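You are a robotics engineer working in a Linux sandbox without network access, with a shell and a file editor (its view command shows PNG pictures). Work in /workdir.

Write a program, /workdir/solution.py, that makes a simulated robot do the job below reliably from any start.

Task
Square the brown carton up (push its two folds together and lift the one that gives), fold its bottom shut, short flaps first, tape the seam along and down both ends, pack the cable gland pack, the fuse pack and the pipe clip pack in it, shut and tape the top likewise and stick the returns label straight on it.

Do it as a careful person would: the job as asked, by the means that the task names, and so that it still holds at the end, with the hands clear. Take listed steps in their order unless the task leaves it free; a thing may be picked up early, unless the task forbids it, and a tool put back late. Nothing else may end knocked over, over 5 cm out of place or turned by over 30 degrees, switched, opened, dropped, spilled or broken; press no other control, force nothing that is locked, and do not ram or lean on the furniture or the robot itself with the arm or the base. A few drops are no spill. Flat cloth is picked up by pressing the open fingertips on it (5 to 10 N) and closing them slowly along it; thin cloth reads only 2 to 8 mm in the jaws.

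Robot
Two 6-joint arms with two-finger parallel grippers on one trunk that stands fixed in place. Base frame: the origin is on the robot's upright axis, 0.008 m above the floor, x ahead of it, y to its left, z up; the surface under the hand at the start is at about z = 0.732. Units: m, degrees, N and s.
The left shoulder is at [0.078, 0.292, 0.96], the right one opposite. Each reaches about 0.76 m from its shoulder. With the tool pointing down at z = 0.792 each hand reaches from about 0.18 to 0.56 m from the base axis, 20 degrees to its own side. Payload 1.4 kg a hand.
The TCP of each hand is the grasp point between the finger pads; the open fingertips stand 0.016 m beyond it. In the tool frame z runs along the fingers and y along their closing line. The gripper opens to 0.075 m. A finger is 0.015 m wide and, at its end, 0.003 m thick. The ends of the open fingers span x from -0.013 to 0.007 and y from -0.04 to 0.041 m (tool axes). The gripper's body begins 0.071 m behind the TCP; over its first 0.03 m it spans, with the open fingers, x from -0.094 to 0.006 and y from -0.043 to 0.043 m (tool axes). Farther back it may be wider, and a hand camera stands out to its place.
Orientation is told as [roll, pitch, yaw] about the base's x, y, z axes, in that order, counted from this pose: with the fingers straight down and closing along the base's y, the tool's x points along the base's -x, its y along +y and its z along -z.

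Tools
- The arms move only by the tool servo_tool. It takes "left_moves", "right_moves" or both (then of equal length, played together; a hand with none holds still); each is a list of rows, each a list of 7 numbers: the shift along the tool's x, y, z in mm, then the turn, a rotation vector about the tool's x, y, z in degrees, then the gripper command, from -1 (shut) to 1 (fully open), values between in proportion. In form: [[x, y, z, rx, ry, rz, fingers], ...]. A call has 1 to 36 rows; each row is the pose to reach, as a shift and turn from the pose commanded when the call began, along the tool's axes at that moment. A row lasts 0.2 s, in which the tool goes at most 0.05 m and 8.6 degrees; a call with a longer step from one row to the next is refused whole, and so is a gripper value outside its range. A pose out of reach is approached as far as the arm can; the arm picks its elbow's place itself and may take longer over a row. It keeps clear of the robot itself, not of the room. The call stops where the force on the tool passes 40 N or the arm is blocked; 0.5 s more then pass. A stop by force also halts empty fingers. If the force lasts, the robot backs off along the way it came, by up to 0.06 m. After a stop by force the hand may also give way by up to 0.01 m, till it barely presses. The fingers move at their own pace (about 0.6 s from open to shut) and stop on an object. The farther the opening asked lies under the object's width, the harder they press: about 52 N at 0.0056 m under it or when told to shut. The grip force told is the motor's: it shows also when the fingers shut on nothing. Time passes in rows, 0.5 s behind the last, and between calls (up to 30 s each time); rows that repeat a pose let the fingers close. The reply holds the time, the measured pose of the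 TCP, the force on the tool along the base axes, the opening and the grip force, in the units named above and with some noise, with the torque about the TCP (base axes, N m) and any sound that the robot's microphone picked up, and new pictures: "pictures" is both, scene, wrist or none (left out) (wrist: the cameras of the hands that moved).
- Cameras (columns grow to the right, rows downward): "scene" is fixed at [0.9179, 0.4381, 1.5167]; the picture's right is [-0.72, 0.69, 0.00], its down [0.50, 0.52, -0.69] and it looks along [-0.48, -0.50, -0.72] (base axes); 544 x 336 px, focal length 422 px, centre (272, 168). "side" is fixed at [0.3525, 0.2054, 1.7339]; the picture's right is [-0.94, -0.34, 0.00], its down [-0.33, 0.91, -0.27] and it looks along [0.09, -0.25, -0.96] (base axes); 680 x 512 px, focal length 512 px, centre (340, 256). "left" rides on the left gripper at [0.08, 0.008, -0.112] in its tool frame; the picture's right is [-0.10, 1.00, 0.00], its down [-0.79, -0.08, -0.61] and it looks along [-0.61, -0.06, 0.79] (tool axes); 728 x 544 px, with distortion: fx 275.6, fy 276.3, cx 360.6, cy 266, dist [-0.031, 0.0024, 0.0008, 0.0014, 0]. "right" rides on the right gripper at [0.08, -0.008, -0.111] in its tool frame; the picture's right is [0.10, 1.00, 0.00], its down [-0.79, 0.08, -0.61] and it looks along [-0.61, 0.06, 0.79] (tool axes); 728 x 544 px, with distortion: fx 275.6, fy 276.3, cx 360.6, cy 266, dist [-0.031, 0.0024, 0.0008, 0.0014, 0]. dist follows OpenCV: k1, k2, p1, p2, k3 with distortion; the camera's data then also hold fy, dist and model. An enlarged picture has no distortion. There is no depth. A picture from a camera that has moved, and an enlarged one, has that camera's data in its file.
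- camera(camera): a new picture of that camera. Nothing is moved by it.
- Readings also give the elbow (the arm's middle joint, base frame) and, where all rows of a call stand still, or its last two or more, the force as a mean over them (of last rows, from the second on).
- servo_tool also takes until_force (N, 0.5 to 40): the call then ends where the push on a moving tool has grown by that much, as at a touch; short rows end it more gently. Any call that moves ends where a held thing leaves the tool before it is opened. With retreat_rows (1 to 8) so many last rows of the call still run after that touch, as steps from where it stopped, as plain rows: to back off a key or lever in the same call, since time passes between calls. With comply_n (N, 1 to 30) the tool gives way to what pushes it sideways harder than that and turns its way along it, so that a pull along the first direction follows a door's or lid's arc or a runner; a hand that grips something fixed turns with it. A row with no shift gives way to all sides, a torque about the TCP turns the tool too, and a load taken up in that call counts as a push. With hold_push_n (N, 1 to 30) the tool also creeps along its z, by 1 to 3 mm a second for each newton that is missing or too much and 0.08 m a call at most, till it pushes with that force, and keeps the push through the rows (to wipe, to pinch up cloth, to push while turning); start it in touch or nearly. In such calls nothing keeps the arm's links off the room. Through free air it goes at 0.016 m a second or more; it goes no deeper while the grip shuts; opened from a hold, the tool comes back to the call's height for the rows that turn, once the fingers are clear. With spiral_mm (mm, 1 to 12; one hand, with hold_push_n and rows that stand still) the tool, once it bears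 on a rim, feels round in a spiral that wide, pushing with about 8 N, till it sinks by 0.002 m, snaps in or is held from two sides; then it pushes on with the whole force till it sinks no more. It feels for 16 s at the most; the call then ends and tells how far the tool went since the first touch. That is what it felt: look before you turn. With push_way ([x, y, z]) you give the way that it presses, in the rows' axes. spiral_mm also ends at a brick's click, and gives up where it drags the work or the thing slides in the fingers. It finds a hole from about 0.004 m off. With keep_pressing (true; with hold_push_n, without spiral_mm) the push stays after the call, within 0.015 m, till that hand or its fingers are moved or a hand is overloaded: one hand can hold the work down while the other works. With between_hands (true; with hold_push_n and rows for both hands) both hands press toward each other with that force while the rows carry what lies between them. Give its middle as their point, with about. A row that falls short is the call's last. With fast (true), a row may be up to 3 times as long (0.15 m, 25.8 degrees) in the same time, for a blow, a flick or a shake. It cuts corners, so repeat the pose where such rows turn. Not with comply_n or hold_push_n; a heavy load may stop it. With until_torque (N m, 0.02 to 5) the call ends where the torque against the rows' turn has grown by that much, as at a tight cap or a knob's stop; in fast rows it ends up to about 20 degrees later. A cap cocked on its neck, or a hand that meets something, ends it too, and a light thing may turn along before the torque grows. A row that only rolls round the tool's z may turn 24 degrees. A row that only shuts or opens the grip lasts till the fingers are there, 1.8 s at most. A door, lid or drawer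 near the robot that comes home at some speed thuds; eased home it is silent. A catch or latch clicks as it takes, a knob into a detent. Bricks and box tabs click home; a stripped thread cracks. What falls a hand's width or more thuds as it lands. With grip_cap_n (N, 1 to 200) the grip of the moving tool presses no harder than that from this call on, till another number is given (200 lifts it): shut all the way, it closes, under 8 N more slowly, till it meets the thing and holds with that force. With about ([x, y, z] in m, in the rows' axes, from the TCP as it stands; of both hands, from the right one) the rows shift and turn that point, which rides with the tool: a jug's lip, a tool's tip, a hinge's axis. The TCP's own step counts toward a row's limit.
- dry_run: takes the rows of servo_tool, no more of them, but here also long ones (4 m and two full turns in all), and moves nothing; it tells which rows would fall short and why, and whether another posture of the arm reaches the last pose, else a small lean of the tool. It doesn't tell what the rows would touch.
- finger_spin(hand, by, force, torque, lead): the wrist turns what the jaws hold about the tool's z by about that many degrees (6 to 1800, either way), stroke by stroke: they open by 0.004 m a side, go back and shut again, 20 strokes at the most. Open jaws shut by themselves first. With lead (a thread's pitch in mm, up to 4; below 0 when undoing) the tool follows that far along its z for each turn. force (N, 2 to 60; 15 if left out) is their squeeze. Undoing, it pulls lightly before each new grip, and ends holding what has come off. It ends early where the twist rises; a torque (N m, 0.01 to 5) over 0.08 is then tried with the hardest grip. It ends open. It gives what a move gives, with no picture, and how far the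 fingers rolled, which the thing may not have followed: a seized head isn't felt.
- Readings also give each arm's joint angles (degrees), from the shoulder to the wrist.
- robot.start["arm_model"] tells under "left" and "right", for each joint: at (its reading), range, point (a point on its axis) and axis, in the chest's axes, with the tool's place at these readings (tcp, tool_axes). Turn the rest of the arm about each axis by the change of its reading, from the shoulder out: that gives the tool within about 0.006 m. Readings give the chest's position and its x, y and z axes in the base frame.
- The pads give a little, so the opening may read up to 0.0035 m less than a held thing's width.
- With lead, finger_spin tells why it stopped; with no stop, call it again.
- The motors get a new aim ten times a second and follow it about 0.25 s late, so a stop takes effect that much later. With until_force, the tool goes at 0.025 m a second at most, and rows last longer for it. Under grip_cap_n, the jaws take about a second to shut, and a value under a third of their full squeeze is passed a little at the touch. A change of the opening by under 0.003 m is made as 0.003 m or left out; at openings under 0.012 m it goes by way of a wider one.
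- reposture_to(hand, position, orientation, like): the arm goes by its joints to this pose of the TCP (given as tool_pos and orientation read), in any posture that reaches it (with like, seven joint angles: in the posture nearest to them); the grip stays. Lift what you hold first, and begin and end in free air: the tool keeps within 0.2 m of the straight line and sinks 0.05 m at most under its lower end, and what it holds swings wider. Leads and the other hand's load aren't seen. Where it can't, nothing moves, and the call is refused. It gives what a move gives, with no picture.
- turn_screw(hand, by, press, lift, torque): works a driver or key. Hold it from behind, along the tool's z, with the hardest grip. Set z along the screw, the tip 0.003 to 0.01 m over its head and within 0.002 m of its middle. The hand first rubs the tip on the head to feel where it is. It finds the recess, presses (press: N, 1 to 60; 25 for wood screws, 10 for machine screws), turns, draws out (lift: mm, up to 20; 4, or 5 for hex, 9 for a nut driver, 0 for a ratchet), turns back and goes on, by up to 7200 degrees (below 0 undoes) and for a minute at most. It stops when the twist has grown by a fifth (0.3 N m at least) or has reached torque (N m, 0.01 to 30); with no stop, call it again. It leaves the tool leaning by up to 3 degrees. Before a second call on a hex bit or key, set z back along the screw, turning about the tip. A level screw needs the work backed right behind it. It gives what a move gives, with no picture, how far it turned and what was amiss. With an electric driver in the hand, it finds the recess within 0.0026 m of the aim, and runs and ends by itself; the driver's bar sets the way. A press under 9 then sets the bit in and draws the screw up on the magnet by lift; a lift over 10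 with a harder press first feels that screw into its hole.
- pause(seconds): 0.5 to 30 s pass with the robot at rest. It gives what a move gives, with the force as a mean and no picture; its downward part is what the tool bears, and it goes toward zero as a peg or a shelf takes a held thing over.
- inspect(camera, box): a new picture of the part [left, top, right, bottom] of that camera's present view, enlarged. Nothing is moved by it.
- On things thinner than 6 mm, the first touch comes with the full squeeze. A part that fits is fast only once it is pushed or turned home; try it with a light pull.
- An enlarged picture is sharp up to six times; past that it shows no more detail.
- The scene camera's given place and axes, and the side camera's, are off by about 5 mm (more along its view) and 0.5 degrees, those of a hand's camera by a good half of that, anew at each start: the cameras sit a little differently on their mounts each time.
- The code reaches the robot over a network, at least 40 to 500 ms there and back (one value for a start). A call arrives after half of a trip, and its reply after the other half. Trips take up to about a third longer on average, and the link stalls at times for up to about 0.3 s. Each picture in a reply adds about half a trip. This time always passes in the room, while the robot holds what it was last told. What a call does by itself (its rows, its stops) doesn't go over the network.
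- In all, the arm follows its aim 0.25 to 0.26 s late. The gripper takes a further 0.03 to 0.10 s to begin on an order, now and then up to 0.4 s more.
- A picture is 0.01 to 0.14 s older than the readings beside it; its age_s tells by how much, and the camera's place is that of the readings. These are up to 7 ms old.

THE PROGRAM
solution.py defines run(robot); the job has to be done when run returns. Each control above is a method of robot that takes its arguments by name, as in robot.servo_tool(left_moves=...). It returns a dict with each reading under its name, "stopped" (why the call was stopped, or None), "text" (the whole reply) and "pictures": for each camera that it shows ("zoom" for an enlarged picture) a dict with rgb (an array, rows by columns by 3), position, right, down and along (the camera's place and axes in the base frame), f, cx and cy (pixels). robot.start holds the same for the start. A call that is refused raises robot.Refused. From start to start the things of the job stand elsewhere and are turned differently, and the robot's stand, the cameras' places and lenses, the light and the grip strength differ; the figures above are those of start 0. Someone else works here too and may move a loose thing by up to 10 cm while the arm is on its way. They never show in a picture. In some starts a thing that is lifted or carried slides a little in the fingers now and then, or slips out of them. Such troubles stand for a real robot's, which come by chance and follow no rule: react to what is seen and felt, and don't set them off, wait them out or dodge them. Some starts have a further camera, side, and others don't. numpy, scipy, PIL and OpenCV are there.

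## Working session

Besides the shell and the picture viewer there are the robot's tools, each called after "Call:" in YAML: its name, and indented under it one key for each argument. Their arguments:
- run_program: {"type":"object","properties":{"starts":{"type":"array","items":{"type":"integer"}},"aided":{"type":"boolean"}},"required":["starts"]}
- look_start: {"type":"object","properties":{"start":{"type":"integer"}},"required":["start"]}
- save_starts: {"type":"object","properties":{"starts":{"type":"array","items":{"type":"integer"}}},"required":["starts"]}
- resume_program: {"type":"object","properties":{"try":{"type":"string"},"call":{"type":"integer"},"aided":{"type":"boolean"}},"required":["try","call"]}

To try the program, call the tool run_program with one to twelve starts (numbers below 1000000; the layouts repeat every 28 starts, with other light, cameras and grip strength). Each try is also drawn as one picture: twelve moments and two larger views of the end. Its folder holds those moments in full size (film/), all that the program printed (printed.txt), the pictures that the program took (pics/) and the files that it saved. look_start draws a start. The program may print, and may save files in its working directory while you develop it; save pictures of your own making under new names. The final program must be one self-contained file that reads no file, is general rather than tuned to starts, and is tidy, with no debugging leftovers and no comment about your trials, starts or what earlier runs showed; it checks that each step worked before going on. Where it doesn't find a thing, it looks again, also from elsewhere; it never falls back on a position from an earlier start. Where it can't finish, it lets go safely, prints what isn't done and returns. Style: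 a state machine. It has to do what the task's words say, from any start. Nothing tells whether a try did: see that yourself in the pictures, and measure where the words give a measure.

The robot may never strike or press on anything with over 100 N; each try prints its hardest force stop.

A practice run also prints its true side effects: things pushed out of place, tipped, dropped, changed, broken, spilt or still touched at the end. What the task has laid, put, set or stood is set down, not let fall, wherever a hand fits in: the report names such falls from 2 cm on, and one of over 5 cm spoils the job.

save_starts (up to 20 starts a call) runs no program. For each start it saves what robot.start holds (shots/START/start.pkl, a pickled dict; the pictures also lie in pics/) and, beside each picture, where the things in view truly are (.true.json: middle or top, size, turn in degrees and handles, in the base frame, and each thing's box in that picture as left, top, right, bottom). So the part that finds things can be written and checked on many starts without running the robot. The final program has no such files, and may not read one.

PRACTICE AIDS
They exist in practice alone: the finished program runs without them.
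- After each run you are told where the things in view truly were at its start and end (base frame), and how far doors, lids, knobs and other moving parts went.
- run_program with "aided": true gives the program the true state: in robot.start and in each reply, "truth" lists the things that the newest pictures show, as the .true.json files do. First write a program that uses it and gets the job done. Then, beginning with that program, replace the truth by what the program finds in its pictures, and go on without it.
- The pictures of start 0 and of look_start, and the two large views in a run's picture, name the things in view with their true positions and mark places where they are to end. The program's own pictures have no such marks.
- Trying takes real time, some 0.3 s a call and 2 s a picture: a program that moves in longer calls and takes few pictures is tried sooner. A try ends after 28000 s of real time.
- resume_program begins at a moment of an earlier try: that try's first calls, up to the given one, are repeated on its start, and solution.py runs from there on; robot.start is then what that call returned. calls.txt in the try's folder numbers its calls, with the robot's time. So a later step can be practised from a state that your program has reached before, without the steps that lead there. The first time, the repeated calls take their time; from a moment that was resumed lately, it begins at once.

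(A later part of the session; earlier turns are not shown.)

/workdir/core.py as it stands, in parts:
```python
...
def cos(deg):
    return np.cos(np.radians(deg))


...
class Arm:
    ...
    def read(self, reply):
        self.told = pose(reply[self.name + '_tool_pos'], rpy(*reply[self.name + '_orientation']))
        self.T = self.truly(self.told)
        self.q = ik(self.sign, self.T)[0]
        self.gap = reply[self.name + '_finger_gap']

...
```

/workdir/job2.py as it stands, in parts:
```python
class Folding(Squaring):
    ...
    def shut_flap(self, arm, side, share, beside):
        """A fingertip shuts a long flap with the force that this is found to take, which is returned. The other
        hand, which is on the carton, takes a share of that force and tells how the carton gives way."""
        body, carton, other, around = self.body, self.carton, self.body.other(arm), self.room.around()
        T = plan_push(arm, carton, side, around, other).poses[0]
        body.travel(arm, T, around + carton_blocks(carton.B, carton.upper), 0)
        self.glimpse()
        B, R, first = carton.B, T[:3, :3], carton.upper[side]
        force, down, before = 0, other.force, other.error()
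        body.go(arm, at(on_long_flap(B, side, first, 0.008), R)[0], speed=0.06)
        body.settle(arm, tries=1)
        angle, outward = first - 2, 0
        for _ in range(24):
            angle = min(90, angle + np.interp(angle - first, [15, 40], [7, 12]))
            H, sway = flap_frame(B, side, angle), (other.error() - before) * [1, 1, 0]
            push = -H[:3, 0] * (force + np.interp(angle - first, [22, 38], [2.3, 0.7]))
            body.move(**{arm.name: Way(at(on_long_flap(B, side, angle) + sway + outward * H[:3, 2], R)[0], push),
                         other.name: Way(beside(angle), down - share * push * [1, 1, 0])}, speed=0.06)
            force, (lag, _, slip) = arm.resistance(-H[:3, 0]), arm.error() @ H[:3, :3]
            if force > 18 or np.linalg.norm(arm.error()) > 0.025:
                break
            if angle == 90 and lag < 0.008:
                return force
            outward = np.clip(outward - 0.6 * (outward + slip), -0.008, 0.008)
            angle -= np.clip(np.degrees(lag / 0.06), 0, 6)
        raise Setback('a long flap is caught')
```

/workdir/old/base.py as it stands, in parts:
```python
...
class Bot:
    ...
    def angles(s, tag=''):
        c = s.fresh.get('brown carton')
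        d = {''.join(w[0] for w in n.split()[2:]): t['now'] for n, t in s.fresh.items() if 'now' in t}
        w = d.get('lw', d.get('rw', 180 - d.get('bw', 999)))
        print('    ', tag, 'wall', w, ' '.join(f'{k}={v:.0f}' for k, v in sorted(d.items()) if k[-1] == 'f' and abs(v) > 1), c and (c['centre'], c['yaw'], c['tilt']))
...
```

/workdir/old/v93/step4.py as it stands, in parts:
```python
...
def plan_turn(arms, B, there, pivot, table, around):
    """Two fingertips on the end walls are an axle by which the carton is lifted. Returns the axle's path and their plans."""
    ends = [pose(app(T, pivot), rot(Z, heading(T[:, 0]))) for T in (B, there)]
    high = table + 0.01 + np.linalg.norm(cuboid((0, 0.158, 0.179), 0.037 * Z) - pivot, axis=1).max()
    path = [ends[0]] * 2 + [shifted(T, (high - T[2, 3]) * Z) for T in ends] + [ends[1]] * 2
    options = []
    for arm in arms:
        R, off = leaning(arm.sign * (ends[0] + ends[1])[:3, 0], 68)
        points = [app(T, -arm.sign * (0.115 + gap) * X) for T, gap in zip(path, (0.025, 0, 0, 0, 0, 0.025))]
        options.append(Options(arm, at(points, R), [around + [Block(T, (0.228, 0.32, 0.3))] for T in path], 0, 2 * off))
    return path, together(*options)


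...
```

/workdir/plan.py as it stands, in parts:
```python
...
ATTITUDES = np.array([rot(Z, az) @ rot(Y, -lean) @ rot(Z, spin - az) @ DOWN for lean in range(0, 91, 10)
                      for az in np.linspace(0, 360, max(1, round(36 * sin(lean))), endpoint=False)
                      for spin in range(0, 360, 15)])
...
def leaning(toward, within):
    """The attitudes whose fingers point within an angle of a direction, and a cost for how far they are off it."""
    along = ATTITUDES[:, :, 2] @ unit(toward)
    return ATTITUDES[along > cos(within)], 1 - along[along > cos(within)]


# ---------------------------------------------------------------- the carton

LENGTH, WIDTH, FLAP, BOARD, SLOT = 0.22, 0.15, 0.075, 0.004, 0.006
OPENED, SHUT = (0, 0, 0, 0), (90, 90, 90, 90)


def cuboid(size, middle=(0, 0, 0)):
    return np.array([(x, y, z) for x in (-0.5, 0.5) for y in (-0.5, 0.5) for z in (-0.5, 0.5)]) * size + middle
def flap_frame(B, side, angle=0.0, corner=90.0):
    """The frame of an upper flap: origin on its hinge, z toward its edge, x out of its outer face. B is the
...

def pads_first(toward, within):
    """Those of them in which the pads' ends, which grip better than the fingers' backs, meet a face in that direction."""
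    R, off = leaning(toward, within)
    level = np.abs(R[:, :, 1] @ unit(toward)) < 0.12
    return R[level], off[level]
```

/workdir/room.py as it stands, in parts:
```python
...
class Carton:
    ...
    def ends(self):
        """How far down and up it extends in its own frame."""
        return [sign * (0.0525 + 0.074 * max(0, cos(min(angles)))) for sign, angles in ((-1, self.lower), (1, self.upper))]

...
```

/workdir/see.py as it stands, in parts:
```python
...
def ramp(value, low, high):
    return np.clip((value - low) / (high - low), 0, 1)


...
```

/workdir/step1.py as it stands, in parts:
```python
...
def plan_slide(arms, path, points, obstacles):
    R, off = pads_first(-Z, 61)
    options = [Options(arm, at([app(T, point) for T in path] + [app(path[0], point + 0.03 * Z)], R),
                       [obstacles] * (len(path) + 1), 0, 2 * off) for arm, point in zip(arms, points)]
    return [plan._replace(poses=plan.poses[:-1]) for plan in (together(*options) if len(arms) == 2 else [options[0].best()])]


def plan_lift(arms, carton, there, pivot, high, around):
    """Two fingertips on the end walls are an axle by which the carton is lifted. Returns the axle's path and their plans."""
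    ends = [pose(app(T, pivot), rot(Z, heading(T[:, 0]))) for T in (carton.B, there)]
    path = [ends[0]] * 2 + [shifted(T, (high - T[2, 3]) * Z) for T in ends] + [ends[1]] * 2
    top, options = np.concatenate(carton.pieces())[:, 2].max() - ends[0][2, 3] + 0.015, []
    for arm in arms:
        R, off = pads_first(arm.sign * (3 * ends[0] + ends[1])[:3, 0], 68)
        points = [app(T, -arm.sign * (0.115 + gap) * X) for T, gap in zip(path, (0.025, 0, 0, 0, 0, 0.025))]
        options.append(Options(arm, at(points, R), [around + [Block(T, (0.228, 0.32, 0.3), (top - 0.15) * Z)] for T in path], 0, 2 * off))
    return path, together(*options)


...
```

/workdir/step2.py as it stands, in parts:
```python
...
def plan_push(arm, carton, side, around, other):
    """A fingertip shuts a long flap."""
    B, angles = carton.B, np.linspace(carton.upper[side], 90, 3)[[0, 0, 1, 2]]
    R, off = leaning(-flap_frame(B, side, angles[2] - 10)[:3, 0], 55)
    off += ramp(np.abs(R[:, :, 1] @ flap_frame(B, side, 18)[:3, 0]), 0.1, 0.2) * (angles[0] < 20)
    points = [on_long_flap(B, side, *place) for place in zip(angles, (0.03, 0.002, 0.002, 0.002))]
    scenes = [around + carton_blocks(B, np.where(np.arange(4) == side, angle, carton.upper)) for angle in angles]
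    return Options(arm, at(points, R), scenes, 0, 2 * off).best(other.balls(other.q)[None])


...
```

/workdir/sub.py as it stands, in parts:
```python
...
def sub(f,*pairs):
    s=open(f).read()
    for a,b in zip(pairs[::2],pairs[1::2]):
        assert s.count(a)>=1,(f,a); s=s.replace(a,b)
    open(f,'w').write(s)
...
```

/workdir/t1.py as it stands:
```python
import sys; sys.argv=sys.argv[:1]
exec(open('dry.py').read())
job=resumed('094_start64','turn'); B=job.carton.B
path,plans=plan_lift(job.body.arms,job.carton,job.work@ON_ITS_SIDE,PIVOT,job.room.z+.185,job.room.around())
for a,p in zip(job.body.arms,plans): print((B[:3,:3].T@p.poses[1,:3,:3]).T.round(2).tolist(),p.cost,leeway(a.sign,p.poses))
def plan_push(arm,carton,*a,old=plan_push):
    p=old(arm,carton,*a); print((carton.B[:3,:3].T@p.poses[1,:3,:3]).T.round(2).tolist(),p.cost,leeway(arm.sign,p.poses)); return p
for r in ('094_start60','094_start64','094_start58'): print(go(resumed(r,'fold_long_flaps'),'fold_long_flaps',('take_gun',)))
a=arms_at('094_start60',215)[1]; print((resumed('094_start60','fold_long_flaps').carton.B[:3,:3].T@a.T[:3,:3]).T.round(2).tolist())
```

Call:
resume_program:
  try: "094_start64"
  call: 66

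```text
start 64: the program ran to its end; ended at 267 s after 51 calls; force stops 0; side effects: none; picture: runs/102_start64/film.png
truly, at the start (base frame, m): brown carton middle [0.355, 0.005, 0.741], turned -73.0 degrees; cable gland pack middle [0.27, 0.205, 0.759], turned -87.0 degrees; brown carton inside top [0.313, -0.009, 0.818], turned -73.0 degrees; fuse pack middle [0.366, 0.348, 0.749], turned 54.0 degrees; pipe clip pack middle [0.441, 0.25, 0.758], turned -70.0 degrees; returns label middle [0.556, 0.269, 0.814], turned -81.0 degrees; brown carton left bottom flap middle [0.264, 0.013, 0.748], turned to 0.0 degrees (shut 90.0, open 0.0); brown carton front bottom flap middle [0.27, -0.022, 0.741], turned to 0.0 degrees (shut 90.0, open 0.0); brown carton left wall middle [0.345, 0.038, 0.748], turned to 2.0 degrees (shut 90.0, open 0.0); brown carton back bottom flap middle [0.315, -0.165, 0.75], turned to 0.0 degrees (shut 90.0, open 0.0); brown carton left top flap middle [0.426, 0.064, 0.748], turned to 0.0 degrees (shut 90.0, open 0.0); brown carton front top flap middle [0.44, 0.031, 0.741], turned to 0.0 degrees (shut 90.0, open 0.0); brown carton back wall middle [0.4, -0.138, 0.75], turned to 178.0 degrees (shut 90.0, open 0.0); brown carton right wall middle [0.41, -0.172, 0.744], turned to 2.0 degrees (shut 90.0, open 0.0); brown carton back top flap middle [0.485, -0.112, 0.75], turned to 0.0 degrees (shut 90.0, open 0.0); label feeder middle [0.582, 0.273, 0.777], turned -81.0 degrees
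truly, at the end (base frame, m): brown carton middle [0.432, 0.101, 0.741], turned -79.0 degrees; cable gland pack middle [0.267, 0.228, 0.759], turned -76.0 degrees; brown carton inside top [0.388, 0.093, 0.818], turned -79.0 degrees; fuse pack middle [0.366, 0.348, 0.749], turned 54.0 degrees; pipe clip pack middle [0.447, 0.269, 0.758], turned -64.0 degrees; returns label middle [0.556, 0.269, 0.814], turned -81.0 degrees; brown carton back bottom flap middle [0.373, -0.063, 0.75], turned to 0.4 degrees (shut 90.0, open 0.0); brown carton back wall middle [0.461, -0.046, 0.75], turned to 178.0 degrees (shut 90.0, open 0.0); brown carton front bottom flap middle [0.345, 0.084, 0.741], turned to 0.1 degrees (shut 90.0, open 0.0); brown carton back top flap middle [0.548, -0.029, 0.75], turned to 0.0 degrees (shut 90.0, open 0.0); brown carton left bottom flap middle [0.342, 0.119, 0.748], turned to -0.0 degrees (shut 90.0, open 0.0); brown carton left wall middle [0.425, 0.135, 0.748], turned to 2.0 degrees (shut 90.0, open 0.0); brown carton front top flap middle [0.519, 0.118, 0.741], turned to 0.0 degrees (shut 90.0, open 0.0); brown carton left top flap middle [0.509, 0.152, 0.748], turned to 0.0 degrees (shut 90.0, open 0.0); label feeder middle [0.582, 0.273, 0.777], turned -81.0 degrees; leaflet middle [0.784, -0.006, 0.872], turned -71.0 degrees
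truly, parts that move: brown carton left bottom flap turns from 90 (shut) to 0 (open) degrees: 0 at the start, 0 to 0 on the way, -0 at the end; brown carton front bottom flap turns from 90 (shut) to 0 (open) degrees: 0 at the start, 0 to 0.1 on the way, 0.1 at the end; brown carton left wall turns from 90 (shut) to 0 (open) degrees: 2 at the start, 2 to 2 on the way, 2 at the end; brown carton back bottom flap turns from 90 (shut) to 0 (open) degrees: 0 at the start, 0 to 0.6 on the way, 0.4 at the end; brown carton left top flap turns from 90 (shut) to 0 (open) degrees: 0 at the start, 0 to 0 on the way, 0 at the end; brown carton front top flap turns from 90 (shut) to 0 (open) degrees: 0 at the start, 0 to 0 on the way, 0 at the end; brown carton back wall turns from 90 (shut) to 0 (open) degrees: 178 at the start, 178 to 178 on the way, 178 at the end; brown carton right wall turns from 90 (shut) to 0 (open) degrees: 2 at the start, 2 to 2 on the way, 2 at the end
```

```bash
cd /workdir && grep '^!' $(ls -d runs/* | tail -1)/log.txt | cut -c1-120 | sed 's/!MU//' | tr '\n' '|'; echo; for s in 56:208:216 58:233:241 64:186:214; do IFS=: read a b c <<< $s; ./lg 094_$a $b $c reF | cut -c1-900; done
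```

```text
 0 0 -4,-1,100 Ft 2.8 mv 10 z-0| 25 0 36,1,93 Ft 3.6 mv 6 z1| 38 0 64,5,76 Ft 3.0 mv 5 z3| 48 0 76,3,65 Ft 0.3 mv 41 z4| 0 30 1,-49,87 Ft 3.8 mv 22 z0| 0 55 0,-83,56 Ft 4.2 mv 28 z0| -15 0 -22,2,98 Ft 3.9 mv 17 z-0| -25 0 -45,-2,89 Ft 3.7 mv 13 z1| -33 0 -56,-2,83 Ft 3.3 mv 16 z2| -40 0 -63,0,78 Ft 4.5 mv 24 z2|!skip -40 30|!skip -50 40|
211 shut_flap r0,0,-3 F0,1,-1 w88 bb56 lb90 rb89 @433,-94,874 y-43 t90 | 212 settle r0,0,1 F-1,0,1 | 213 shut_flap r3,1,4 F3,3,-3 fb7 | 214 r1,0,3 F3,3,-2 fb8 @434,-94,874 | 215 r-2,-1,-3 F4,4,-2 w87 fb12 @435,-93,874 | 216 r0,0,-3 F5,5,-2 fb22 @436,-93,874
236 shut_flap r-2,1,-3 F0,-1,2 w88 bb54 ft3 lb90 rb89 @419,-86,878 y-42 t90 | 237 settle r0,1,2 F-1,-2,3 | 238 shut_flap r4,1,3 F1,1,-1 bb55 fb5 ft2 @420,-86,878 | 239 r4,0,3 F3,3,-2 w87 fb7 | 240 r0,-2,-6 F4,4,-2 fb10 @420,-84,878 | 241 r-2,-3,-9 F6,6,-4 fb19 @421,-85,877
187 shut_flap r1,0,-2 F1,1,-0 w88 bb54 ft2 lb90 rb89 @431,-88,868 y-45 t90 | 188 r3,1,-1 F1,1,0 w87 fb6 @431,-87,868 | 189 r4,0,-0 F3,3,-1 fb10 @432,-87,868 | 190 r2,-1,-4 F5,5,-3 fb12 @432,-86,868 | 191 r-2,-3,-10 F5,5,-3 bt2 fb19 @434,-84,868 | 192 r-2,-3,-15 F6,6,-5 bb50 fb31 @435,-84,866 y-43 | 193 r-3,-3,-15 F5,5,-7 bb44 fb45 ft2 lb89 @434,-86,866 | 194 r-2,-3,-4 F4,4,-7 w88 bb38 bt4 rb88 @438,-81,866 | 195 r-5,-6,-4 F4,4,-7 bb37 bt6 fb68 @440,-79,865 | 196 r-5,-7,-3 F4,5,-9 w87 bt8 fb86 lb90 rb89 @443,-76,865 y-42 | 197 r5,0,3 F1,1,-6 w88 bt7 fb88 rb90 @442,-78,865 | 198 fold_long_flaps r3,-1,0 F1,1,-10 w87 bb30 fb90 ft5 @437,-84,866 | 199 | ~ 203 carton 0.8171557562076749 3 share 0.82 430,-84,867 y-42.0 c87 90,32,90,90 | 204 shut_flap | 205 settle | 206 shut_flap r5,0,-0 F1,1,-9 bb39 ft6 @436,-84,865 | 207 r3,0,-4 F1,1,-9 bb41 ft5 @427,-93,866 | 208 r3,0,-4 F1,1,-8 bb51 | 209 r3,0
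```

```bash
cd /workdir
python3 - <<'E'
from sub import *
import re
s=open('plan.py').read()
a=s.index('def pads_first')
s=s[:a].rstrip()+'\n'
s=s.replace('''    return ATTITUDES[along > cos(within)], 1 - along[along > cos(within)]
''','''    return ATTITUDES[along > cos(within)], 1 - along[along > cos(within)]


def gripping(toward, within):
    """Those of them in which the fingertips grip a face in that direction. Their edge on the camera's side is slippery."""
    R, off = leaning(toward, within)
    x, _, z = (toward @ R).T
    grips = (x < 0.55 * z) & (x > -0.8 * z)
    return R[grips], off[grips]
''')
open('plan.py','w').write(s)
for f in ('step1.py','step3.py'): t=open(f).read().replace('pads_first','gripping'); open(f,'w').write(t)
sub('step1.py','(3 * ends[0] + ends[1])','(ends[0] + ends[1])')
sub('step2.py',"    off += ramp(np.abs(R[:, :, 1] @ flap_frame(B, side, 18)[:3, 0]), 0.1, 0.2) * (angles[0] < 20)\n","")
sub('job2.py',"""            push = -H[:3, 0] * (force + np.interp(angle - first, [22, 38], [2.3, 0.7]))
""","""            force += np.interp(angle - first, [22, 38], [2.3, 0.7])
            push = -force * flap_frame(B, side, angle - force * np.interp(angle, [40, 80], [0.9, 0.2]))[:3, 0]
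""", """takes a share of that force and tells how the carton gives way.\"\"\"""", """takes a share of that force and tells how the carton gives way. Under the force the
        flap trails behind what the arm reads.\"\"\"""")
E
sed -i '/^def plan_push/,$d' t1.py; python3 t1.py; python3 mk.py 094_start64 turn
```

```text
[[-0.31, -0.18, 0.93], [0.21, -0.97, -0.12], [0.93, 0.16, 0.34]] 0.4463377435073171 [18.946 24.632 29.7   28.905 24.588 19.388]
[[-0.34, 0.6, 0.72], [-0.74, 0.3, -0.6], [-0.58, -0.74, 0.34]] 1.7930260318759923 [14.234 18.522 11.479 18.017 18.017 18.061]
resume 094_start64 375
```

Call:
resume_program:
  try: "094_start64"
  call: 375
  aided: true

```text
start 64: the program ran to its end; ended at 1178 s after 395 calls; force stops 0; side effects: none; picture: runs/103_start64/film.png
truly, at the start (base frame, m): brown carton middle [0.355, 0.005, 0.741], turned -73.0 degrees; cable gland pack middle [0.27, 0.205, 0.759], turned -87.0 degrees; brown carton inside top [0.313, -0.009, 0.818], turned -73.0 degrees; fuse pack middle [0.366, 0.348, 0.749], turned 54.0 degrees; pipe clip pack middle [0.441, 0.25, 0.758], turned -70.0 degrees; returns label middle [0.556, 0.269, 0.814], turned -81.0 degrees; brown carton left bottom flap middle [0.264, 0.013, 0.748], turned to 0.0 degrees (shut 90.0, open 0.0); brown carton front bottom flap middle [0.27, -0.022, 0.741], turned to 0.0 degrees (shut 90.0, open 0.0); brown carton left wall middle [0.345, 0.038, 0.748], turned to 2.0 degrees (shut 90.0, open 0.0); brown carton back bottom flap middle [0.315, -0.165, 0.75], turned to 0.0 degrees (shut 90.0, open 0.0); brown carton left top flap middle [0.426, 0.064, 0.748], turned to 0.0 degrees (shut 90.0, open 0.0); brown carton front top flap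 middle [0.44, 0.031, 0.741], turned to 0.0 degrees (shut 90.0, open 0.0); brown carton back wall middle [0.4, -0.138, 0.75], turned to 178.0 degrees (shut 90.0, open 0.0); brown carton right wall middle [0.41, -0.172, 0.744], turned to 2.0 degrees (shut 90.0, open 0.0); brown carton back top flap middle [0.485, -0.112, 0.75], turned to 0.0 degrees (shut 90.0, open 0.0); label feeder middle [0.582, 0.273, 0.777], turned -81.0 degrees
truly, at the end (base frame, m): brown carton middle [0.502, -0.032, 0.792], turned -46.0 degrees; cable gland pack middle [0.288, 0.514, 0.759], turned 0.0 degrees; fuse pack middle [0.368, 0.351, 0.749], turned 52.0 degrees; pipe clip pack middle [0.44, 0.25, 0.758], turned -70.0 degrees; returns label middle [0.556, 0.269, 0.814], turned -81.0 degrees; brown carton back top flap middle [0.395, -0.141, 0.881], turned to 0.9 degrees (shut 90.0, open 0.0); brown carton back wall middle [0.394, -0.142, 0.792], turned to 91.5 degrees (shut 90.0, open 0.0); brown carton right top flap middle [0.526, -0.167, 0.877], turned to -0.0 degrees (shut 90.0, open 0.0); brown carton left top flap middle [0.371, -0.007, 0.877], turned to 1.4 degrees (shut 90.0, open 0.0); brown carton right wall middle [0.526, -0.168, 0.792], turned to 88.5 degrees (shut 90.0, open 0.0); brown carton back bottom flap middle [0.422, -0.115, 0.741], turned to 90.2 degrees (shut 90.0, open 0.0); brown carton front top flap middle [0.503, -0.032, 0.881], turned to -1.4 degrees (shut 90.0, open 0.0); blue tape gun middle [0.482, -0.487, 0.768], turned 50.0 degrees; label feeder middle [0.582, 0.273, 0.777], turned -81.0 degrees; brown carton left wall middle [0.37, -0.007, 0.792], turned to 88.5 degrees (shut 90.0, open 0.0); brown carton left bottom flap middle [0.398, -0.033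, 0.745], turned to 89.9 degrees (shut 90.0, open 0.0)
truly, parts that move: brown carton left bottom flap turns from 90 (shut) to 0 (open) degrees: 0 at the start, 0 to 117.7 on the way, 89.9 at the end; brown carton front bottom flap turns from 90 (shut) to 0 (open) degrees: 0 at the start, -0.1 to 90.3 on the way, 90.2 at the end; brown carton left wall turns from 90 (shut) to 0 (open) degrees: 2 at the start, 2 to 135 on the way, 88.5 at the end; brown carton back bottom flap turns from 90 (shut) to 0 (open) degrees: 0 at the start, -8.9 to 90.3 on the way, 90.2 at the end; brown carton left top flap turns from 90 (shut) to 0 (open) degrees: 0 at the start, 0 to 1.4 on the way, 1.4 at the end; brown carton front top flap turns from 90 (shut) to 0 (open) degrees: 0 at the start, -9.3 to 6.1 on the way, -1.4 at the end; brown carton back wall turns from 90 (shut) to 0 (open) degrees: 178 at the start, 45 to 178 on the way, 91.5 at the end; brown carton right wall turns from 90 (shut) to 0 (open) degrees: 2 at the start, 2 to 88.6 on the way, 88.5 at the end
```

```bash
cd /workdir && ./sm $(./last) 8
```

```text
64: turn@375 !reach 389 right [-13.  56.  53.  90.  20. -67.] | !SETBACK 389 the carton has slipped from between the hands [turn, lift_by_walls, lead] | !reach 390 right [-13.  56.  53.  90.  20. -67.] | !reach 391 right [-13.  56.  53.  90.  20. -67.] | stow_pack@474 !SETBACK 479 the cable gland pack has slipped from the hand [stow_pack] | take_pack@485 !SOUND 490 [thud] | !SETBACK 493 the left arm has no room [take_pack, fetch, plan_packing, rate_holds, __init__] | take_pack@499 !SETBACK 652 the cable gland pack cannot be taken [take_pack, fetch] | END in take_pack@658 770 752s (9 events)
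```

```bash
cd /workdir && wc -l core.py plan.py see.py room.py step?.py job?.py dev.py
```

```text
   475 core.py
   148 plan.py
   256 see.py
   234 room.py
   188 step1.py
    89 step2.py
    77 step3.py
    39 step4.py
    32 step5.py
   253 job0.py
   131 job1.py
    93 job2.py
   117 job3.py
    68 job4.py
    45 job5.py
    65 job9.py
   104 dev.py
  2414 total
```

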